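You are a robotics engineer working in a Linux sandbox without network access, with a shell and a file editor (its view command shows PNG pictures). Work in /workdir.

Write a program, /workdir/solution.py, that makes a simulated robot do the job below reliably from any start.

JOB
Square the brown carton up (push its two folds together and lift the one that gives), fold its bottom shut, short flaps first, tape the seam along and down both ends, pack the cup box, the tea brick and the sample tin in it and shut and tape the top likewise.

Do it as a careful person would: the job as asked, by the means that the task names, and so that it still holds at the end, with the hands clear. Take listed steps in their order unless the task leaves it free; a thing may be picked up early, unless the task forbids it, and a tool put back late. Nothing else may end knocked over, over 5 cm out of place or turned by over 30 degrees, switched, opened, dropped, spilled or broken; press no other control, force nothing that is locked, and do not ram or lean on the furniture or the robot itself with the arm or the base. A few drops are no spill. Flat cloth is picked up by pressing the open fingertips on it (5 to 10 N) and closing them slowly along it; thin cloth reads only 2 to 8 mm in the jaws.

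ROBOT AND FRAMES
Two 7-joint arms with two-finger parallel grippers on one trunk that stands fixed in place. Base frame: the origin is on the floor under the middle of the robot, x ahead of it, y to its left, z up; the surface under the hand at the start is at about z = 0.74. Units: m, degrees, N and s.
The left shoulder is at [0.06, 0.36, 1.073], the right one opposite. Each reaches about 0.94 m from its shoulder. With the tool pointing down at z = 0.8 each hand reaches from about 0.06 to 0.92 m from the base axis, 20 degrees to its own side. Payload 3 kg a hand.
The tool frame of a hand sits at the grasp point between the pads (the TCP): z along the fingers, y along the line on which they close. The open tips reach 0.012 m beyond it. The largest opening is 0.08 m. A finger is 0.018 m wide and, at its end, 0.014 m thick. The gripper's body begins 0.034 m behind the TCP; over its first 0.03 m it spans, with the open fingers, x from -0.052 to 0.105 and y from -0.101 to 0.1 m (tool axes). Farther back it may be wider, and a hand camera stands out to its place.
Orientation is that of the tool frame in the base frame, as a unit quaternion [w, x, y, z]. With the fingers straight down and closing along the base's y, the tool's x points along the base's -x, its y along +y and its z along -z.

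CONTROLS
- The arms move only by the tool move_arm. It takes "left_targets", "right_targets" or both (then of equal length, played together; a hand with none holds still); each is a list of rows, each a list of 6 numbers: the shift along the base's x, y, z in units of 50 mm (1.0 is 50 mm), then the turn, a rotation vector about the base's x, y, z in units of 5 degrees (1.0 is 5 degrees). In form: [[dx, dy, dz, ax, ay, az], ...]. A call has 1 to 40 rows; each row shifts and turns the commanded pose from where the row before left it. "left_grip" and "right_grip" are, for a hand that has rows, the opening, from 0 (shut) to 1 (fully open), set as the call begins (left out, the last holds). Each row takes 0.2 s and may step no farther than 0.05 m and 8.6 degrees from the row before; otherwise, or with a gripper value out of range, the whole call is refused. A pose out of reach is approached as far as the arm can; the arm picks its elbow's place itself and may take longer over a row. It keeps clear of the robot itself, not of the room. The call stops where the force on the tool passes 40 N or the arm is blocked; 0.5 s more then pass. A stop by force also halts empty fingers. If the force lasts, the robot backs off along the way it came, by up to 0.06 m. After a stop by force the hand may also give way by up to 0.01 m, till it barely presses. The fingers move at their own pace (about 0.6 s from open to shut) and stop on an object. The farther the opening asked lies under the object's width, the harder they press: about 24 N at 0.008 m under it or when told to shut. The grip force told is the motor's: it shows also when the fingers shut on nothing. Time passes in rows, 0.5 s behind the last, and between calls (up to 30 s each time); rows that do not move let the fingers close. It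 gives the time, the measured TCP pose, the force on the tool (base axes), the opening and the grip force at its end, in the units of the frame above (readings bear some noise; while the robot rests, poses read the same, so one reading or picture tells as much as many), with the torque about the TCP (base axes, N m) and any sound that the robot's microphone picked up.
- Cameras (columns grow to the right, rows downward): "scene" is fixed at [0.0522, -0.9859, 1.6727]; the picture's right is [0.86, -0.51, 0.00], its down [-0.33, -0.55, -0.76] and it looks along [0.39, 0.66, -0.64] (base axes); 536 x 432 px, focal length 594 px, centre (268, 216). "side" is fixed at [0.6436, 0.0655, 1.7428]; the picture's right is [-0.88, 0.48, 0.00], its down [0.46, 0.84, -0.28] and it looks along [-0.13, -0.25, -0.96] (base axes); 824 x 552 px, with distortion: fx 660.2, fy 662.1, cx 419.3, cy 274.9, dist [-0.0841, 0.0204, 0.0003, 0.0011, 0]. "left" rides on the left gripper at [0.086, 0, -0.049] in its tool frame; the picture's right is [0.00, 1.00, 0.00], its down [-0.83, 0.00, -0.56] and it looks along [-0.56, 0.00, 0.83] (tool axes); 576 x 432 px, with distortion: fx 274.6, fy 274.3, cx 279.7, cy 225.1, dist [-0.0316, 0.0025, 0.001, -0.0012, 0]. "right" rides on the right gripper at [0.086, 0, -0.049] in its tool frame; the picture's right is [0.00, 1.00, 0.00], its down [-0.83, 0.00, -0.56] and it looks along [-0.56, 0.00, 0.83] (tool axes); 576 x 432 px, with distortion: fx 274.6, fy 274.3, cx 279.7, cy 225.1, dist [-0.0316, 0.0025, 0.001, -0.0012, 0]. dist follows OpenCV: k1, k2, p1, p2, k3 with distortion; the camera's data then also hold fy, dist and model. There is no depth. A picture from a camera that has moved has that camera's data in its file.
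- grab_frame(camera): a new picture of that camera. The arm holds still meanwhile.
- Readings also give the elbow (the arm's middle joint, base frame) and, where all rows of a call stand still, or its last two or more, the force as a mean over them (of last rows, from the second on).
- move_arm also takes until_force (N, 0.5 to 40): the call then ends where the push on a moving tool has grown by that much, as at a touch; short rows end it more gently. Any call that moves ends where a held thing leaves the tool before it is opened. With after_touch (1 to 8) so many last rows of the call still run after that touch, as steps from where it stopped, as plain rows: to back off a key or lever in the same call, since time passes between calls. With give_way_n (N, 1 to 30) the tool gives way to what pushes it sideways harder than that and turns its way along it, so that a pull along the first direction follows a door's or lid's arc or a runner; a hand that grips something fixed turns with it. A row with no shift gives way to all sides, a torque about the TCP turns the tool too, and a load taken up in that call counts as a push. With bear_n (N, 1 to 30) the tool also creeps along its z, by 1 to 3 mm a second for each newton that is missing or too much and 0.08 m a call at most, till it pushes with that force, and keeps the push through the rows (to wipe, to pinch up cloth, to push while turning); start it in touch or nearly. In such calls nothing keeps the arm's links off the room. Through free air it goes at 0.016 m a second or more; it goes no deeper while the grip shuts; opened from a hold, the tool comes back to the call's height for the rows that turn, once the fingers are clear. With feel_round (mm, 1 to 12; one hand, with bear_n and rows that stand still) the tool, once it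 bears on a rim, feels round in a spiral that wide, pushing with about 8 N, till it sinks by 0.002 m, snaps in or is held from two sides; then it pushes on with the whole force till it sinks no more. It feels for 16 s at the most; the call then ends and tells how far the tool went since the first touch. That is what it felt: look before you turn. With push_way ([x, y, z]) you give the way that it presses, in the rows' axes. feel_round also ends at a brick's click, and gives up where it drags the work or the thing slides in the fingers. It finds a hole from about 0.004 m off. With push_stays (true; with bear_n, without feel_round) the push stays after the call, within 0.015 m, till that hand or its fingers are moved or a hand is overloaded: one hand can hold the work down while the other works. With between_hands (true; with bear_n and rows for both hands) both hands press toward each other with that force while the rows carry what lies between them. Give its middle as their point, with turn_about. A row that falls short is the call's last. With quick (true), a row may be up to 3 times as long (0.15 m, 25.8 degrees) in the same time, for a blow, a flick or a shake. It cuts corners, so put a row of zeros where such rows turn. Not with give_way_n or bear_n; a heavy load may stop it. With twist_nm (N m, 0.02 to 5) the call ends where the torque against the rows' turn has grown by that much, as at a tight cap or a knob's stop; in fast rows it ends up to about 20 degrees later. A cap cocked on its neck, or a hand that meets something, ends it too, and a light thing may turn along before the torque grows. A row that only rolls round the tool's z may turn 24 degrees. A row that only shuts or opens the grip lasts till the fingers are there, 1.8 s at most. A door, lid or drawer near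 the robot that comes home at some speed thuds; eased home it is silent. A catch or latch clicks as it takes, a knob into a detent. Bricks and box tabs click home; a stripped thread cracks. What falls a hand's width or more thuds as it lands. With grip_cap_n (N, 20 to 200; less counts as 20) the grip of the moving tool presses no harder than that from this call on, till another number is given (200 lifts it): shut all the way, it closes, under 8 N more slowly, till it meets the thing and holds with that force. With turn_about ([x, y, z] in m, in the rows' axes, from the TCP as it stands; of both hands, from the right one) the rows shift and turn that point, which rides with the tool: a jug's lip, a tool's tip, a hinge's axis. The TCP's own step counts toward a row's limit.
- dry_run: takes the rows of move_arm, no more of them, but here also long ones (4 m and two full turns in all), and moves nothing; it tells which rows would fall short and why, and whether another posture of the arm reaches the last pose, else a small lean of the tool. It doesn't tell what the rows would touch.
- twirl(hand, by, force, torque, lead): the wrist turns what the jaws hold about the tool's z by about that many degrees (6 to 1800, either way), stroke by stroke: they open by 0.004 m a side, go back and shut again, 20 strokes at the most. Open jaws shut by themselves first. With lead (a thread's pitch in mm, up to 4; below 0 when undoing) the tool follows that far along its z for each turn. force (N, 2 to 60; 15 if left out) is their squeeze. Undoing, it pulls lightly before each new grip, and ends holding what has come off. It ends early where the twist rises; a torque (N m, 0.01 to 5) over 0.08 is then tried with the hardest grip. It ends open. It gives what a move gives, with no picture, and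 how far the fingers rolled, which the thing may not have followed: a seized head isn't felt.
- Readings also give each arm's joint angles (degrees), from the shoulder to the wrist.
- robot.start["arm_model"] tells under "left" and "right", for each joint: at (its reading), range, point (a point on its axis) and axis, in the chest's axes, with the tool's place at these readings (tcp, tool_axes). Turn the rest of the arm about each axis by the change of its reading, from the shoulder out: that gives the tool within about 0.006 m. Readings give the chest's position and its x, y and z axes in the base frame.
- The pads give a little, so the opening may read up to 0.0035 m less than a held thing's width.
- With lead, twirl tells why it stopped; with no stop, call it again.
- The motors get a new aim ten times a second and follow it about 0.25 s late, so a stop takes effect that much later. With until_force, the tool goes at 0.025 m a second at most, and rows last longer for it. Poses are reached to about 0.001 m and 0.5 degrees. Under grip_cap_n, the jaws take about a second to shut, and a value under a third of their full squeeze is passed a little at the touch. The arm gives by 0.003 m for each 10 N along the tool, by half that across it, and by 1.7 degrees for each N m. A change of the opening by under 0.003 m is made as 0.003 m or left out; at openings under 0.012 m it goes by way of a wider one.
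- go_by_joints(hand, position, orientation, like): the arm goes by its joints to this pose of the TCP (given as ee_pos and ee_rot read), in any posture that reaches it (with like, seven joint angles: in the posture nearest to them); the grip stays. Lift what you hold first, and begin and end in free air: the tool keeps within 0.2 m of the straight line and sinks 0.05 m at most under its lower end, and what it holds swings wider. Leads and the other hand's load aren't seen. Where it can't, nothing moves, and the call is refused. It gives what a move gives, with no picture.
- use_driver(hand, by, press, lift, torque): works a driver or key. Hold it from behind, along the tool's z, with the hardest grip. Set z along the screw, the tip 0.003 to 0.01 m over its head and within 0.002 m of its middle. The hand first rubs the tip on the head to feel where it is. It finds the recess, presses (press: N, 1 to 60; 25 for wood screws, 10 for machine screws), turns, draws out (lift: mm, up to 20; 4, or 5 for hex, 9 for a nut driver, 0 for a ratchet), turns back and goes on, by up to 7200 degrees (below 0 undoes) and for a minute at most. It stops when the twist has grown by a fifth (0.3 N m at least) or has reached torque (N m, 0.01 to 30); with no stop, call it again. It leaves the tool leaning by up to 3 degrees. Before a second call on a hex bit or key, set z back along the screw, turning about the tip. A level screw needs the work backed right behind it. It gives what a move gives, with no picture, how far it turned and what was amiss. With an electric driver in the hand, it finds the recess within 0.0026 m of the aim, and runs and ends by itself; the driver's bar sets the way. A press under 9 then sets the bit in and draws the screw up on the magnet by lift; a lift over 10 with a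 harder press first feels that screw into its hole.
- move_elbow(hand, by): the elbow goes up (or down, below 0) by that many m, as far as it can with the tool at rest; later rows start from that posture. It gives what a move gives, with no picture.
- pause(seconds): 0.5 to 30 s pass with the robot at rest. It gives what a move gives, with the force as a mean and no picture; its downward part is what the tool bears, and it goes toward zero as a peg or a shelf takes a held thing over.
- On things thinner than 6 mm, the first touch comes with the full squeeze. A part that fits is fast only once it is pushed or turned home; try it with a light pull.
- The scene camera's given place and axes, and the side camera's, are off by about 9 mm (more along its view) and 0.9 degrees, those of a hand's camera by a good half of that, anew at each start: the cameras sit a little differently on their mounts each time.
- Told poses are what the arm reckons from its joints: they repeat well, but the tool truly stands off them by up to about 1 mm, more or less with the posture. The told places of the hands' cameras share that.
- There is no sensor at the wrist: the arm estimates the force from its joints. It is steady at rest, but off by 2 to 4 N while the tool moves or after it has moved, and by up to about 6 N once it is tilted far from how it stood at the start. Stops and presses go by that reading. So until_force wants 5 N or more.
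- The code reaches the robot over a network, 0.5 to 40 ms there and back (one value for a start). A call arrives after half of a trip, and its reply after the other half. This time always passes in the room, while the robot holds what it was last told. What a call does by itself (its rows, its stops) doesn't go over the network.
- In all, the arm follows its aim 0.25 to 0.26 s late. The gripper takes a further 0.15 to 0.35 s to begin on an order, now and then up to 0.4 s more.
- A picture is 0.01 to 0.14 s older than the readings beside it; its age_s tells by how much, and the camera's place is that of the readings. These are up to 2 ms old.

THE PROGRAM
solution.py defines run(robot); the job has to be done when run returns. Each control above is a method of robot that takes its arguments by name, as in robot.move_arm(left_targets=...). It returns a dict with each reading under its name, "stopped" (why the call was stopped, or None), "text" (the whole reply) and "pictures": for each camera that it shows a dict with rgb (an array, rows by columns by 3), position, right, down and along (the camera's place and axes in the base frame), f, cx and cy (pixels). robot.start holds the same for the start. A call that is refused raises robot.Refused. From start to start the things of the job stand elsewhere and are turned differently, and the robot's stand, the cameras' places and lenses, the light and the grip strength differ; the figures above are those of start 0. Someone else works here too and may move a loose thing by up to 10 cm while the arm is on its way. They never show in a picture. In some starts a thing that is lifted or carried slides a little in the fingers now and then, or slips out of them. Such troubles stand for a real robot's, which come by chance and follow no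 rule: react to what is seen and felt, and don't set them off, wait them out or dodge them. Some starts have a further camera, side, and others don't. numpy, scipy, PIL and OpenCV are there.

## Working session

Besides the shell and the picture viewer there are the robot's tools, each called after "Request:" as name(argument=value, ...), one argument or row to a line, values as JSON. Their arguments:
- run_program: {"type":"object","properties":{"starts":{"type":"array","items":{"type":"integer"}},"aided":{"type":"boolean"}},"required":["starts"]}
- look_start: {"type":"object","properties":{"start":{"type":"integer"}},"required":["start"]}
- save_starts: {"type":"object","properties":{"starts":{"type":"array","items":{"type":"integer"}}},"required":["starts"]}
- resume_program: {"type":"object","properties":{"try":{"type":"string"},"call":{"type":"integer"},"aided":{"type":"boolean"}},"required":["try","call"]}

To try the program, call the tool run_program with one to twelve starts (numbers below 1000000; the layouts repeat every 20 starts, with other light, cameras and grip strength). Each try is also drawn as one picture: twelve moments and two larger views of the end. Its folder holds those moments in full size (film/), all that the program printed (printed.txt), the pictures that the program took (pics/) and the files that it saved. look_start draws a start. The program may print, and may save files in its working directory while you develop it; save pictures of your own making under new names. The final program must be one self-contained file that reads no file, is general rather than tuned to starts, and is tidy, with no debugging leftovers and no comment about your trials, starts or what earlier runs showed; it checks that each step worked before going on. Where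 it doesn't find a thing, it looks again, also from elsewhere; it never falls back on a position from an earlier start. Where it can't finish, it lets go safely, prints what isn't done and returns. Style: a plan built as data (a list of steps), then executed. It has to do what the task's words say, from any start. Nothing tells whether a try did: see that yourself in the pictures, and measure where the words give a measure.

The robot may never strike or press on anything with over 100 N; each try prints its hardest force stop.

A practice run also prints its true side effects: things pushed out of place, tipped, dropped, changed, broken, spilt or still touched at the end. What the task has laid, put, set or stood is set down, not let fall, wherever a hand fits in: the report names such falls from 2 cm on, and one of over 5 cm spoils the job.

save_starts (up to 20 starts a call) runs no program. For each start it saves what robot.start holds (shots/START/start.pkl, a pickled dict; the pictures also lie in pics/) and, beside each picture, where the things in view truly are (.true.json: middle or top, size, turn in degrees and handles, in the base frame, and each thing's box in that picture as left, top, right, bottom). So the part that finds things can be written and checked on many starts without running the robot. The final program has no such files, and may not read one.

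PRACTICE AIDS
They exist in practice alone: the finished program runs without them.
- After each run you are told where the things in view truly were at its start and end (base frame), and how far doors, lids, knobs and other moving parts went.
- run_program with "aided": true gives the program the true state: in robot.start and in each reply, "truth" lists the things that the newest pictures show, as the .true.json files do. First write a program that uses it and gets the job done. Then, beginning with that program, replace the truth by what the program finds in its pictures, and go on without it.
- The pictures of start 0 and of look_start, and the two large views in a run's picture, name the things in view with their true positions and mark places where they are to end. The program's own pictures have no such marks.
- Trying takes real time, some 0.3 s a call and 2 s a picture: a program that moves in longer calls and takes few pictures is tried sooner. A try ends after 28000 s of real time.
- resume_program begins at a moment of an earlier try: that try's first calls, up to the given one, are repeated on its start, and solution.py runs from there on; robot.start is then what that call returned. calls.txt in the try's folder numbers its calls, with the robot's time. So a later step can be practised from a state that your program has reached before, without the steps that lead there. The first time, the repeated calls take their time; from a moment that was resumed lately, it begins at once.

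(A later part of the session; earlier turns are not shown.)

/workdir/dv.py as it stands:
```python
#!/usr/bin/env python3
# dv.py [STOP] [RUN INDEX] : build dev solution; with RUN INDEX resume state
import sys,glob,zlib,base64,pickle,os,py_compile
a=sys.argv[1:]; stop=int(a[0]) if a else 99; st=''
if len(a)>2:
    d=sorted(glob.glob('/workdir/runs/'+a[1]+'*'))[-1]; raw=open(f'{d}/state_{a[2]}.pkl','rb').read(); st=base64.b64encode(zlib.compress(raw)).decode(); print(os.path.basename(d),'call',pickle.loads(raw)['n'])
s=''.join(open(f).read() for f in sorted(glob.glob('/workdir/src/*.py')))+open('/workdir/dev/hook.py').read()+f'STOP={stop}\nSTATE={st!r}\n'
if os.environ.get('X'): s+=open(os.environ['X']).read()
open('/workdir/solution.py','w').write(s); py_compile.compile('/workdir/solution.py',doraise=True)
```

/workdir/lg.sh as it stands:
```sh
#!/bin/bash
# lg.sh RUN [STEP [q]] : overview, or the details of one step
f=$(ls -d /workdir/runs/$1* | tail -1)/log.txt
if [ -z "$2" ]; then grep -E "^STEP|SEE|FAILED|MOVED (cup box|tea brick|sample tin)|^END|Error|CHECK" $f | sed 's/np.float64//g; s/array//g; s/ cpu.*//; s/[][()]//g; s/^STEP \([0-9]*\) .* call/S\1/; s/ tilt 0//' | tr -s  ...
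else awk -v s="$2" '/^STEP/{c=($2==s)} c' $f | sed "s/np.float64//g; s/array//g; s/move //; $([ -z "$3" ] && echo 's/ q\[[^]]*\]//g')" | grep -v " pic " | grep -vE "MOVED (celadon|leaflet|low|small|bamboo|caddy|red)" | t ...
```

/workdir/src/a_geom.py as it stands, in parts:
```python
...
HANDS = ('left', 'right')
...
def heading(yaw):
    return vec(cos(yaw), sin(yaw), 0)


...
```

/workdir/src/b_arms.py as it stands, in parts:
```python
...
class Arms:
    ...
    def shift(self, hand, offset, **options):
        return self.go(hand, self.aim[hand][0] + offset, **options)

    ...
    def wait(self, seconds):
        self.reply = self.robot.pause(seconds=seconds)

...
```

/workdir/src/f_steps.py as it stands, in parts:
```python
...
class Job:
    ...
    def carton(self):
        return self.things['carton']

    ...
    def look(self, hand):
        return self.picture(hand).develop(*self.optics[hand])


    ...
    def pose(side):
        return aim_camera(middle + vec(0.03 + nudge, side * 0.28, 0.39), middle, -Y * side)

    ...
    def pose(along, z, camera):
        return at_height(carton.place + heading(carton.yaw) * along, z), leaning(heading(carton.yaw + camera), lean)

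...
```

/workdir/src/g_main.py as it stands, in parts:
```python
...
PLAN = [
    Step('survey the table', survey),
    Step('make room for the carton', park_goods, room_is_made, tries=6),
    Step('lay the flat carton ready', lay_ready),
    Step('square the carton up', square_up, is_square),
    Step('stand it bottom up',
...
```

```bash
cd /workdir && for i in 14 15 16; do ./lg.sh 058_start21 $i | grep -v locate | cut -c1-130 | sed -n '4,16p'; done; for s in 21 26 31; do ./lg.sh 058_start$s 17 | grep SEE | cut -c1-150; done
```

```text
 SEE cup box q0.70 err [-1.1 -1.5] 0.3 tilt 0
 .201 387s l[0.457 0.288 0.829] F[0 0 2] g72 
 .202 388s l[0.457 0.287 0.784] F[0 0 2] g72 
 .203 389s l[0.457 0.287 0.784] F[0 0 2] g52 
 .204 390s paus l[0.457 0.287 0.784] F[0 0 2] g52 r[ 0.528 -0.246 1.173] F[ 0 -1 1] g80 
 .205 392s l[0.458 0.287 0.844] F[0 0 0] g52 
 .206 394s l[0.457 0.287 0.964] F[-1 1 -1] g52 
 .207 399s l[ 0.517 -0.054 0.965] F[-2 0 1] g52 
 .208 401s l[ 0.518 -0.053 0.874] F[-2 1 0] g52 
 .209 403s l[ 0.533 -0.056 0.824] F[-2 0 16] g52 btf=-79 ftf=-81 
 MOVED cup box [ 0.531 -0.056 0.801] [ 0.53 -0.058 0.769] 179.0 4
 .210 406s l[ 0.534 -0.057 0.829] F[-2 2 4] g66 btf=-66 ftf=-70 
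 .211 408s l[ 0.517 -0.051 0.987] F[1 1 0] g66 btf=-57 ftf=-56 
 SEE tea brick q0.69 err [ 0.6 -2. ] -0.9 tilt 0
 .222 422s l[0.612 0.244 0.829] F[-1 1 2] g70 
 .223 423s l[0.612 0.244 0.766] F[0 1 1] g70 
 .224 425s l[0.612 0.244 0.766] F[0 1 1] g52 
 .225 426s paus l[0.612 0.244 0.766] F[0 1 1] g52 r[ 0.527 -0.246 1.174] F[ 0 1 -1] g80 
 .226 428s l[0.612 0.245 0.827] F[-2 1 0] g52 
 .227 429s l[0.612 0.244 0.966] F[0 0 1] g52 
 .228 432s l[ 0.499 -0.054 0.965] F[0 0 0] g52 
 .229 434s l[ 0.499 -0.054 0.876] F[-1 -2 0] g52 
 .230 438s l[ 0.499 -0.053 0.823] F[0 0 0] g52 rtf=-3 
 MOVED tea brick [ 0.499 -0.051 0.81 ] [ 0.498 -0.051 0.802] 90.0 4
 .231 440s l[ 0.499 -0.054 0.823] F[0 0 0] g64 
 .232 442s l[ 0.499 -0.054 1.001] F[-1 0 2] g64 
 SEE sample tin q0.94 err [-0.1 -1.3] 4.7 tilt 0
 .239 450s l[0.549 0.319 0.83 ] F[-1 0 1] g73 
 .240 451s l[0.55 0.319 0.785] F[0 2 3] g73 
 .241 453s l[0.548 0.319 0.785] F[0 1 2] g54 
 .242 454s paus l[0.548 0.319 0.785] F[0 1 2] g54 r[ 0.528 -0.246 1.174] F[ 0 1 -2] g80 
 .243 455s l[0.549 0.319 0.846] F[-2 1 0] g54 
 .244 457s l[0.548 0.32 0.966] F[-2 0 1] g54 
 .245 460s l[ 0.453 -0.052 0.966] F[-1 2 3] g54 
 .246 462s l[ 0.453 -0.052 0.877] F[-2 2 1] g54 
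 .247 464s l[ 0.44 -0.053 0.83 ] F[-3 -1 12] g54 btf=-74 ftf=-75 
 MOVED sample tin [ 0.441 -0.053 0.806] [ 0.444 -0.055 0.769] -117.0 0
 .248 467s l[ 0.441 -0.053 0.833] F[-2 1 4] g68 btf=-67 ftf=-67 
 .249 469s l[ 0.45 -0.051 0.992] F[-2 1 1] g68 btf=-57 ftf=-56 
 SEE carton 0.500 -0.054 -2.9 q0.93 [ -2. -58. -55. 13. 21.] err (([ 0.3, -0.7]), (-0.1)) btf=-57 ftf=-56 ltf=87 rtf=86 rw=87 cpu 1.6
 SEE carton 0.500 -0.053 -4.9 q0.92 [ -2. -62. -55. 14. 23.] err (([ 0. , -0.8]), (-0.1)) btf=-57 ftf=-56 ltf=87 rtf=87 rw=87 cpu 1.7
 SEE carton 0.500 -0.054 -6.8 q0.93 [ -2. -59. -55.] err (([-0.1, -0.9]), (-0.1)) btf=-57 ftf=-56 ltf=87 rtf=87 rw=87 cpu 1.8
 SEE carton 0.468 -0.062 -2.6 q0.96 [ -2. -56. -55. 13. 18.] err (([ 0.2, -0.2]), (0.2)) btf=-56 ftf=-56 ltf=86 rtf=86 rw=87 cpu 1.7
 SEE carton 0.469 -0.061 -4.6 q0.96 [ -2. -56. -55. 14. 20.] err (([ 0.8, -0.2]), (-0.1)) btf=-56 ftf=-56 ltf=87 rtf=87 rw=87 cpu 1.7
 SEE carton 0.470 -0.061 -6.6 q0.96 [ -2. -56. -55. 16. 21.] err (([ 0.4, -0.9]), (0.1)) btf=-56 ftf=-56 ltf=87 rtf=87 rw=87 cpu 1.5
 SEE carton 0.476 -0.128 -3.2 q0.94 [ -2. -59. -61. 13. 21.] err (([-0.3, -0.8]), (-0.1)) btf=-56 ftf=-56 ltf=87 rtf=86 rw=87 cpu 1.3
 SEE carton 0.476 -0.127 -5.5 q0.95 [ -3. -58. -60. 14. 22.] err (([-0.3, -0.3]), (-0.4)) btf=-56 ftf=-56 ltf=87 rtf=87 rw=87 cpu 1.8
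 SEE carton 0.477 -0.126 -7.6 q0.96 [ -3. -58. -60. 15. 24.] err (([-0.3, 0. ]), (-0.5)) btf=-56 ftf=-56 ltf=87 rtf=87 rw=87 cpu 1.6
```

```bash
cd /workdir && cat > tmp/x4.py <<'E'
def probe(job):
    arms = job.arms; u = heading(job.carton.yaw)
    arms.aim = {h: arms.pose(h) for h in HANDS}
    job.look('right'); arms.robot.grab_frame(camera='scene')
    for d in (0.004, 0.003, 0.003, 0.003):
        arms.shift('right', -u * d, step=0.002); arms.wait(0.5)
        arms.shift('right', Z * 0.012, step=0.004); arms.wait(0.5)
        arms.robot.grab_frame(camera='scene')
PLAN[9].action = probe; PLAN[9].check = None
E
X=tmp/x4.py ./dv.py 10 058_start28 9
```

```text
058_start28 call 104
```

Request:
resume_program(
  try="058_start28",
  call=121,
  aided=true,
)

```text
start 28: the program ran to its end; ended at 233 s after 22 calls; force stops 0; side effects: carton back bottom is still touched; carton front bottom is still touched; tape gun is still touched; picture: runs/059_start28/film.png
truly, at the start (base frame, m): brown carton middle [0.483, 0.077, 0.742], turned -83.0 degrees; cup box middle [0.354, 0.256, 0.762], turned 41.0 degrees; brown carton inside top [0.434, 0.07, 0.813], turned -83.0 degrees; tea brick middle [0.471, 0.273, 0.753], turned 115.0 degrees; sample tin middle [0.657, 0.276, 0.762], turned -41.0 degrees; leaflet middle [0.825, -0.081, 0.873], turned -81.0 degrees; brown carton back top flap middle [0.591, -0.05, 0.751], turned to 0.0 degrees (shut 90.0, open 0.0); brown carton right top flap middle [0.591, -0.081, 0.744], turned to -0.0 degrees (shut 90.0, open 0.0); brown carton back wall middle [0.501, -0.062, 0.751], turned to 178.0 degrees (shut 90.0, open 0.0); brown carton front top flap middle [0.573, 0.089, 0.742], turned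 to 0.0 degrees (shut 90.0, open 0.0); brown carton right wall middle [0.505, -0.092, 0.744], turned to 2.0 degrees (shut 90.0, open 0.0); brown carton left top flap middle [0.566, 0.118, 0.748], turned to 0.0 degrees (shut 90.0, open 0.0); celadon cup middle [0.445, 0.47, 0.755], turned 90.0 degrees; small caddy middle [0.523, 0.415, 0.765], turned 90.0 degrees; caddy stopper middle [0.523, 0.49, 0.751], turned 90.0 degrees; brown carton left wall middle [0.479, 0.107, 0.748], turned to 2.0 degrees (shut 90.0, open 0.0)
truly, at the end (base frame, m): brown carton middle [0.517, -0.098, 0.867], turned 27.0 degrees; cup box middle [0.354, 0.256, 0.762], turned 41.0 degrees; brown carton inside top [0.484, -0.035, 0.916], turned 27.0 degrees; tea brick middle [0.471, 0.273, 0.753], turned 115.0 degrees; sample tin middle [0.657, 0.276, 0.762], turned -41.0 degrees; brown carton left bottom flap middle [0.429, -0.065, 0.918], turned to 90.0 degrees (shut 90.0, open 0.0); brown carton front bottom flap middle [0.501, -0.067, 0.922], turned to 90.1 degrees (shut 90.0, open 0.0); red tape gun middle [0.645, 0.05, 1.04], turned -167.0 degrees; brown carton left wall middle [0.396, -0.08, 0.866], turned to 87.2 degrees (shut 90.0, open 0.0); brown carton back bottom flap middle [0.473, 0.0, 0.922], turned to 90.3 degrees (shut 90.0, open 0.0); brown carton back wall middle [0.457, 0.032, 0.867], turned to 92.8 degrees (shut 90.0, open 0.0); brown carton right bottom flap middle [0.545, -0.001, 0.918], turned to 90.3 degrees (shut 90.0, open 0.0); brown carton left top flap middle [0.397, -0.08, 0.779], turned to 0.0 degrees (shut 90.0, open 0.0); brown carton front top flap middle [0.517, -0.097, 0.775], turned to 1.7 degrees (shut 90.0, open 0.0); brown carton back top flap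 middle [0.457, 0.032, 0.775], turned to 0.1 degrees (shut 90.0, open 0.0); leaflet middle [0.825, -0.081, 0.873], turned -81.0 degrees
truly, parts that move: brown carton back top flap turns from 90 (shut) to 0 (open) degrees: 0 at the start, -0.4 to 0.8 on the way, 0.1 at the end; brown carton right top flap turns from 90 (shut) to 0 (open) degrees: -0 at the start, -0 to -0 on the way, -0 at the end; brown carton back wall turns from 90 (shut) to 0 (open) degrees: 178 at the start, 45 to 178 on the way, 92.8 at the end; brown carton front top flap turns from 90 (shut) to 0 (open) degrees: 0 at the start, 0 to 1.8 on the way, 1.7 at the end; brown carton right wall turns from 90 (shut) to 0 (open) degrees: 2 at the start, 2 to 135 on the way, 87.2 at the end; brown carton left top flap turns from 90 (shut) to 0 (open) degrees: 0 at the start, 0 to 0 on the way, 0 at the end; brown carton left wall turns from 90 (shut) to 0 (open) degrees: 2 at the start, 2 to 135 on the way, 87.2 at the end; brown carton left bottom flap turns from 90 (shut) to 0 (open) degrees: 0 at the start, 0 to 149.1 on the way, 90 at the end
All steps are done.
```

```bash
cd /workdir && ./lg.sh 059 9 q | grep -v paus | cut -c1-160;  ./lg.sh 059 9 | grep paus | sed 's/l\[.*g47//' | cut -c1-160
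```

```text
STEP 9 tape the bottom call 104 t=216
 .107 217s r[0.642 0.048 1.042] F[ 6 5 -2] g22 q[ 1 50 23 83 83 95 61] bbf=90 fbf=90 lbf=90 rbf=90 rw=87 GUN[ 2 2 -1] tilt91/90 G21
 .109 219s r[0.642 0.048 1.054] F[ 5 4 -2] g22 q[ 2 48 21 83 84 96 62] GUN[ 2 2 -1] tilt91/90 G21
 .112 221s r[0.639 0.047 1.054] F[ 6 5 -2] g22 q[ 2 48 21 84 84 96 61] GUN[ 1 3 -1] tilt91/90 G21
 .114 223s r[0.639 0.047 1.066] F[ 5 5 -2] g22 q[ 1 47 22 84 85 96 62] GUN[ 2 3 -1] tilt91/90 G22
 .117 225s r[0.637 0.045 1.067] F[ 6 5 -1] g23 q[ 1 46 22 85 85 96 62] GUN[ 2 3 -1] tilt91/90 G21
 .119 228s r[0.636 0.045 1.077] F[ 6 5 -1] g23 q[ 1 45 22 86 85 96 62] GUN[ 1 3 -1] tilt91/90 G21
 .122 230s r[0.634 0.043 1.078] F[ 6 7 -1] g23 q[ 1 44 22 86 85 96 62] rip GUN[ 2 4 -1] tilt91/90 G22
 .124 232s r[0.633 0.044 1.09 ] F[6 5 0] g23 q[ 0 43 22 87 86 96 63] GUN[2 4 0] tilt91/90 G21
END call 126 None bbf=90 fbf=90 ftf=1 lbf=90 rbf=90 rw=87
 .108 218s paus  r[0.642 0.048 1.042] F[ 7 5 -1] g22 GUN[ 2 1 -1] tilt91/90 G21
 .110 220s paus  r[0.642 0.048 1.054] F[ 5 4 -2] g22 GUN[ 2 2 -1] tilt91/90 G21
 .113 222s paus  r[0.639 0.047 1.054] F[ 6 5 -2] g22 GUN[ 1 2 -1] tilt91/90 G21
 .115 224s paus  r[0.639 0.047 1.066] F[ 5 5 -2] g22 GUN[ 2 3 -1] tilt91/90 G21
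 .118 226s paus  r[0.637 0.045 1.067] F[ 6 6 -2] g23 GUN[ 2 3 -1] tilt91/90 G21
 .120 228s paus  r[0.636 0.045 1.077] F[ 6 5 -1] g23 GUN[ 1 3 -1] tilt91/90 G21
 .123 230s paus  r[0.634 0.043 1.078] F[ 6 7 -1] g23 GUN[ 2 4 -1] tilt91/90 G21
 .125 233s paus  r[0.633 0.044 1.09 ] F[6 5 0] g23 GUN[2 4 0] tilt91/90 G21
```

```bash
cd /workdir && wc -l src/*.py && cat src/a_geom.py src/b_arms.py
```

```text
   75 src/a_geom.py
  128 src/b_arms.py
  169 src/c_view.py
  262 src/d_find.py
  140 src/e_layout.py
  628 src/f_steps.py
  101 src/g_main.py
 1503 total
"""Erects, packs and tapes a carton with two arms.

The job is a list of steps (PLAN, at the end of the file). Each step looks at what it is about to
touch, acts, and looks again to see that it worked. Lengths are in m, angles in degrees, forces in N.
"""
import itertools
from contextlib import suppress
from dataclasses import dataclass, field, replace
from functools import partial

import cv2
import numpy as np
from scipy import ndimage, optimize
from scipy.spatial.transform import Rotation

# ------------------------------------------------------------------------------------ geometry

X, Y, Z = np.eye(3)
HANDS = ('left', 'right')
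SIDE = {'left': 1, 'right': -1}
TABLE = 0.74


def vec(*values):
    return np.array(values, float)


def sin(degrees):
    return np.sin(np.radians(degrees))


def cos(degrees):
    return np.cos(np.radians(degrees))


def unit(v):
    return np.asarray(v, float) / np.linalg.norm(v)


def heading(yaw):
    return vec(cos(yaw), sin(yaw), 0)


def yaw_of(v):
    return float(np.degrees(np.arctan2(v[1], v[0])))


def wrap(angle, period=360):
    return (angle + period / 2) % period - period / 2


def turn(axis, degrees):
    return Rotation.from_rotvec(unit(axis) * np.radians(degrees)).as_matrix()


def at_height(p, z):
    return vec(p[0], p[1], z)


def tool(fingers, camera):
    """Orientation of a hand whose fingers point along `fingers`, with its camera toward `camera`."""
    z = unit(fingers)
    x = unit(camera - z * (camera @ z))
    return np.column_stack([x, np.cross(z, x), z])


def leaning(outward, lean):
    """Orientation of a hand that leans from the vertical toward `outward`, camera on that side."""
    return tool(-(outward * sin(lean) + Z * cos(lean)), outward)


class Failed(Exception):
    """A step could not be done."""


# ---------------------------------------------------------------------------------------- arms


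class Slipped(Failed):
    """What a hand held has left it."""

    def __init__(self, name):
        super().__init__(f'the {name} slipped out of the fingers')
        self.name = name


class Arms:
    """Moves the hands through poses (place, rotation matrix) and keeps the latest readings."""

    def __init__(self, robot):
        self.robot = robot
        self.reply = robot.start
        self.aim = {hand: self.pose(hand) for hand in HANDS}
        self.load = None            # (hand, name, width) of the thing that is being carried

    def pose(self, hand):
        w, *xyz = self.reply[hand + '_ee_rot']
        return vec(*self.reply[hand + '_ee_pos']), Rotation.from_quat([*xyz, w]).as_matrix()

    def force(self, hand):
        return vec(*self.reply[hand + '_wrist_force'])

    def opening(self, hand):
        return self.reply[hand + '_grip_width']

    def unwound(self, paths):
        """The paths, with a stop put first where a downward hand has to turn the way round that its wrist allows."""
        stops, widest = {}, 0
        for hand, path in paths.items():
            places, rots = zip(self.aim[hand], path[0])
            rolls = [wrap(SIDE[hand] * yaw_of(rot[:, 0]) - 110) + 110 for rot in rots]
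            stops[hand] = np.mean(places, axis=0), leaning(heading(SIDE[hand] * np.mean(rolls)), 0)
            widest = max(widest, np.ptp(rolls) * all(rot[2, 2] < -0.5 for rot in rots))
        return {hand: [stops[hand], *path] for hand, path in paths.items()} if widest > 150 else paths

    def rows(self, paths, step, swing):
        """The rows for move_arm that lead each hand through its poses, in step with the other."""
        rows = {hand: [] for hand in paths}
        for poses in zip(*paths.values()):
            legs = {}
            for hand, (place, rot) in zip(paths, poses):
                last_place, last_rot = self.aim[hand]
                legs[hand] = place - last_place, Rotation.from_matrix(rot @ last_rot.T).as_rotvec(degrees=True)
                self.aim[hand] = place, rot
            count = max(max(np.linalg.norm(shift) / step, np.linalg.norm(spin) / swing) for shift, spin in legs.values())
            count = max(1, int(np.ceil(count - 1e-6)))
            for hand, (shift, spin) in legs.items():
                rows[hand] += [(np.r_[shift / 0.05, spin / 5] / count).tolist()] * count
        return rows

    def move(self, paths, grip=None, step=0.04, swing=7.5, **options):
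        """Moves along `paths` ({hand: poses}). Tells whether the move ended at a touch that was asked for."""
        rows = self.rows(self.unwound(paths), step, swing)
        if grip is not None:
            options.update({hand + '_grip': float(np.clip(grip / 0.08, 0, 1)) for hand in paths})
        for first in range(0, max(map(len, rows.values())), 40):
            targets = {hand + '_targets': part[first:first + 40] for hand, part in rows.items()}
            self.reply = self.robot.move_arm(**targets, **options)
            if self.reply['stopped']:
                break
        stopped = self.reply['stopped'] or ''
        astray = []
        for hand in paths:
            (place, rot), (aim_place, aim_rot) = self.pose(hand), self.aim[hand]
            off = np.linalg.norm(place - aim_place) + 0.1 * Rotation.from_matrix(rot @ aim_rot.T).magnitude()
            if stopped or 'bear_n' in options:
                self.aim[hand] = place, rot
            elif off > 0.008 + np.linalg.norm(self.force(hand)) / 1500:
                self.aim[hand] = place, rot
                astray += [hand] * bool(np.abs(rows[hand]).max() > 1e-6)
        if self.load and ('left the' in stopped or self.opening(self.load[0]) < self.load[2] / 2):
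            (_, name, _), self.load = self.load, None
            raise Slipped(name)
        if astray or (stopped and 'until_force' not in options):
            raise Failed(stopped or f'the {astray[0]} hand fell short of its aim')
        return bool(stopped)

    def both(self, pose_of, waypoints, **options):
        """Moves both hands; pose_of(side, *waypoint) is a hand's pose, with side 1 left and -1 right."""
        return self.move({hand: [pose_of(SIDE[hand], *point) for point in waypoints] for hand in HANDS}, **options)

    def go(self, hand, place, rot=None, **options):
        return self.move({hand: [(place, self.aim[hand][1] if rot is None else rot)]}, **options)

    def shift(self, hand, offset, **options):
        return self.go(hand, self.aim[hand][0] + offset, **options)

    def grip(self, hand, opening):
        self.move({hand: [self.aim[hand]] * 3}, grip=opening)

    def grasp(self, hand, name, width):
        self.grip(hand, 0)
        self.wait(0.5)
        if abs(self.opening(hand) - width) > 0.002 + width / 10:
            raise Failed(f'the {name} is not in the fingers')
        self.load = hand, name, width

    def let_go(self, gap=0.012):
        (hand, _, width), self.load = self.load, None
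        self.grip(hand, width + gap)

    def wait(self, seconds):
        self.reply = self.robot.pause(seconds=seconds)

    def relax(self, hand):
        """Brings the elbow back upright, if it has wandered, with the hand staying where it is."""
        joints = self.reply[hand + '_joint angles']
        if np.linalg.norm(self.pose(hand)[0] - self.aim[hand][0]) > 0.0025:
            self.aim[hand] = self.pose(hand)
        if abs(joints[2]) < 15 and abs(joints[4]) < 45:
            return
        place, rot = self.aim[hand]
        x, y, z, w = Rotation.from_matrix(rot).as_quat().tolist()
        swing = -SIDE[hand] * yaw_of(place - vec(0.06, 0.36 * SIDE[hand], 0))
        roll = wrap(swing + SIDE[hand] * yaw_of(-rot[:, 0]) + 45) - 45
        try:
            self.reply = self.robot.go_by_joints(hand=hand, position=place.tolist(), orientation=[w, x, y, z],
                                                 like=[swing, 5, 0, 105, 0, 65, roll])
        except self.robot.Refused:
            return
        self.aim[hand] = self.pose(hand)
```

```bash
cd /workdir && cat src/c_view.py
```

```text
# ------------------------------------------------------------------------------------- cameras

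CAMERA_PLACE = vec(0.086, 0, -0.049)
CAMERA_AXES = np.column_stack([Y, unit([-0.826, 0, -0.5636]), unit([-0.5636, 0, 0.826])])
FINGERTIPS = np.array([[-0.0073, -0.0493, 0.006], [-0.0073, 0.0493, 0.006]])
FINGER_HULL = [(x, y, z) for x in (-0.013, 0.013)
               for y, z in ((-0.004, 0.015), (0.017, 0.015), (-0.004, -0.04), (0.04, -0.04))]

# A colour is a stretch in the plane of log(R/G) and log(B/G), the tolerance around it,
# and its range of log(G), all relative to the grey of the table.
COLOURS = {
    'table': ((0, 0), (0, 0), 0.07, -0.75, 0.33),
    'card': ((0.21, -0.31), (0.33, -0.50), 0.16, -2.0, 0.6),
    'tape': ((0.38, -0.66), (0.50, -0.85), 0.14, -1.5, 0.6),
    'red': ((0.65, -0.08), (1.1, -0.08), 0.25, -1.8, 0.4),
    'blue': ((-0.25, 0.35), (-0.65, 0.7), 0.2, -2.0, 0.3),
    'green': ((-0.27, -0.17), (-0.7, -0.3), 0.16, -2.4, 0.1),
    'cream': ((0.05, -0.18), (0.11, -0.21), 0.09, -0.5, 1.0),
}


def aim_camera(eye, target, down):
    """Hand pose that puts its camera at `eye`, looking at `target`, with `down` toward the fingers."""
    along = unit(target - eye)
    down = unit(down - along * (down @ along))
    rot = np.column_stack([np.cross(down, along), down, along]) @ CAMERA_AXES.T
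    return eye - rot @ CAMERA_PLACE, rot


class View:
    """An undistorted picture of a hand camera, and the place it was taken from."""

    def __init__(self, picture, opening):
        self.lens = np.array([[picture['f'], 0, picture['cx']],
                              [0, picture.get('fy', picture['f']), picture['cy']], [0, 0, 1]])
        raw = np.ascontiguousarray(picture['rgb'])
        self.rgb = cv2.undistort(raw, self.lens, np.array(picture.get('dist', np.zeros(5)), float))
        self.told_eye = np.array(picture['position'], float)
        self.told_axes = Rotation.from_matrix(
            np.column_stack([picture['right'], picture['down'], picture['along']])).as_matrix()
        self.correct(np.zeros(6))
        self.clear = np.full(raw.shape[:2], 1, np.uint8)
        self.opening = opening
        self.tint = self.light = None

    def correct(self, error):
        """Applies the camera's mounting error: a shift and a rotation vector in its own axes."""
        self.eye = self.told_eye + self.told_axes @ error[:3]
        self.axes = self.told_axes @ Rotation.from_rotvec(error[3:]).as_matrix()
        return self

    def develop(self, error, grey):
        """Corrects the place, takes the colours relative to the table's grey and masks the fingers."""
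        self.correct(error)
        level = np.log(cv2.GaussianBlur(self.rgb.astype(np.float32), (0, 0), 0.7) + 8) - grey.astype(np.float32)
        self.light = level[..., 1]
        self.tint = np.dstack([level[..., 0] - self.light, level[..., 2] - self.light])
        for side in (1, -1):
            finger = [(x, side * (self.opening / 2 + y), z) for x, y, z in FINGER_HULL]
            self.hide(self.from_hand(np.array(finger)))
        return self

    def hide(self, points):
        cv2.fillConvexPoly(self.clear, cv2.convexHull(self.project(points).astype(np.int32)), 0)

    def colour(self, name):
        """How much each pixel is of one of the COLOURS, from 0 to 1."""
        first, last, tolerance, darkest, brightest = COLOURS[name]
        span = np.subtract(last, first).astype(np.float32)
        offset = self.tint - np.float32(first)
        along = np.clip(offset @ span / (span @ span + 1e-9), 0, 1)
        miss = np.linalg.norm(offset - along[..., None] * span, axis=2) / tolerance
        lit = np.minimum(self.light - darkest, brightest - self.light) / 0.1
        return np.clip(1.5 - miss, 0, 1) * np.clip(0.5 + lit, 0, 1)

    def mask(self, colours):
        """Where the first of these colours is, and the others close by it."""
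        main = self.colour(colours[0])
        near = cv2.dilate(main, np.ones((21, 21), np.uint8))
        return np.max([main] + [np.minimum(self.colour(name), near) for name in colours[1:]], axis=0)

    def sample(self, image, points):
        """Values of `image` at the points' pixels, and whether these are in view."""
        pixels = self.project(points).astype(np.float32).reshape(-1, points.shape[-2], 2)
        values = cv2.remap(image, pixels, None, cv2.INTER_LINEAR)
        seen = cv2.remap(self.clear, pixels, None, cv2.INTER_NEAREST)
        return values.reshape(points.shape[:-1]), seen.reshape(points.shape[:-1]) > 0

    def from_hand(self, points):
        """Base coordinates of points given in the frame of the hand that carries the camera."""
        return self.told_eye + (points - CAMERA_PLACE) @ CAMERA_AXES @ self.told_axes.T

    def project(self, points):
        p = (np.asarray(points) - self.eye) @ self.axes @ self.lens.T
        return p[..., :2] / np.maximum(p[..., 2:], 1e-3)

    def rays(self, pixels):
        pixels = np.asarray(pixels, float)
        return np.insert(pixels, 2, 1, axis=-1) @ np.linalg.inv(self.lens).T @ self.axes.T

    def on_plane(self, pixels, z):
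        rays = self.rays(pixels)
        return self.eye + rays * (z - self.eye[2]) / np.minimum(rays[..., 2:], -1e-3)


def table_grey(views):
    """The logarithm of the table's colour as one camera sees it."""
    levels = []
    for view in views:
        pixels = np.dstack(np.meshgrid(np.arange(0, view.rgb.shape[1], 4), np.arange(0, 300, 4)))
        level = np.log(view.rgb[pixels[..., 1], pixels[..., 0]] + 8.0)
        spot = view.on_plane(pixels, TABLE)
        middle = (np.abs(spot[..., 0] - 0.48) < 0.14) & (np.abs(spot[..., 1] + 0.1) < 0.5)
        levels.append(level[middle & (np.ptp(level, axis=2) < 0.25)])
    return np.median(np.vstack(levels), axis=0)


def fingertip_pixels(views):
    """Centres of the two black fingertips, which alone stay dark in all of the views."""
    grey = np.max([cv2.cvtColor(v.rgb, cv2.COLOR_RGB2GRAY) for v in views], axis=0)
    centres = []
    for col, row in views[0].project(views[0].from_hand(FINGERTIPS)).astype(int):
        top, left = max(row - 70, 0), max(col - 70, 0)
        window = grey[top:row + 70, left:col + 70]
        dark = window < 0.55 * np.percentile(window, 6) + 0.45 * np.percentile(window, 45)
        labels, count = ndimage.label(ndimage.binary_opening(dark, iterations=4))
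        sizes = ndimage.sum_labels(dark, labels, range(1, count + 1))
        centres.append(vec(*ndimage.center_of_mass(labels == 1 + np.argmax(sizes))[::-1]) + (left, top))
    return np.array(centres)


def mounting_error(views):
    """The camera's error on its mount, from the fingertips and from features seen in several views."""
    sift = cv2.SIFT_create(contrastThreshold=0.02, enable_precise_upscale=True)
    features = [sift.detectAndCompute(cv2.cvtColor(v.rgb, cv2.COLOR_RGB2GRAY), None) for v in views]
    pairs = []
    for (a, (keys_a, desc_a)), (b, (keys_b, desc_b)) in itertools.combinations(zip(views, features), 2):
        good = [m for m, n in cv2.BFMatcher().knnMatch(desc_a, desc_b, k=2) if m.distance < 0.8 * n.distance]
        pix_a = np.array([keys_a[m.queryIdx].pt for m in good]).reshape(-1, 2)
        pix_b = np.array([keys_b[m.trainIdx].pt for m in good]).reshape(-1, 2)
        moved = np.linalg.norm(pix_a - pix_b, axis=1) > 4
        pairs.append((a, b, pix_a[moved], pix_b[moved]))
    tips = fingertip_pixels(views)
    spread = vec(0.004, 0.004, 0.004, 0.008, 0.008, 0.008)

    def epipolar_misses():
        out = []
        for a, b, pix_a, pix_b in pairs:
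            base, ray_a, ray_b = b.eye - a.eye, a.rays(pix_a), b.rays(pix_b)
            line_a, line_b = np.cross(ray_b, base) @ a.axes, np.cross(base, ray_a) @ b.axes
            norm = np.sqrt((line_a[:, :2] ** 2 + line_b[:, :2] ** 2).sum(1))
            out.append((np.cross(base, ray_a) * ray_b).sum(1) / norm * a.lens[0, 0])
        return np.concatenate(out)

    def residuals(scaled, keep, gate):
        for view in views:
            view.correct(scaled * spread)
        misses = epipolar_misses()[keep]
        softened = misses / np.sqrt(1 + (3 * misses / gate) ** 2)
        tip_misses = views[0].project(views[0].from_hand(FINGERTIPS)) - tips
        return np.r_[softened, 3 * tip_misses.ravel(), 0.5 * scaled]

    scaled = np.zeros(6)
    for gate in (15, 5, 2):
        keep = np.abs(epipolar_misses()) < gate
        scaled = optimize.least_squares(residuals, scaled, args=(keep, gate)).x
    return scaled * spread
```

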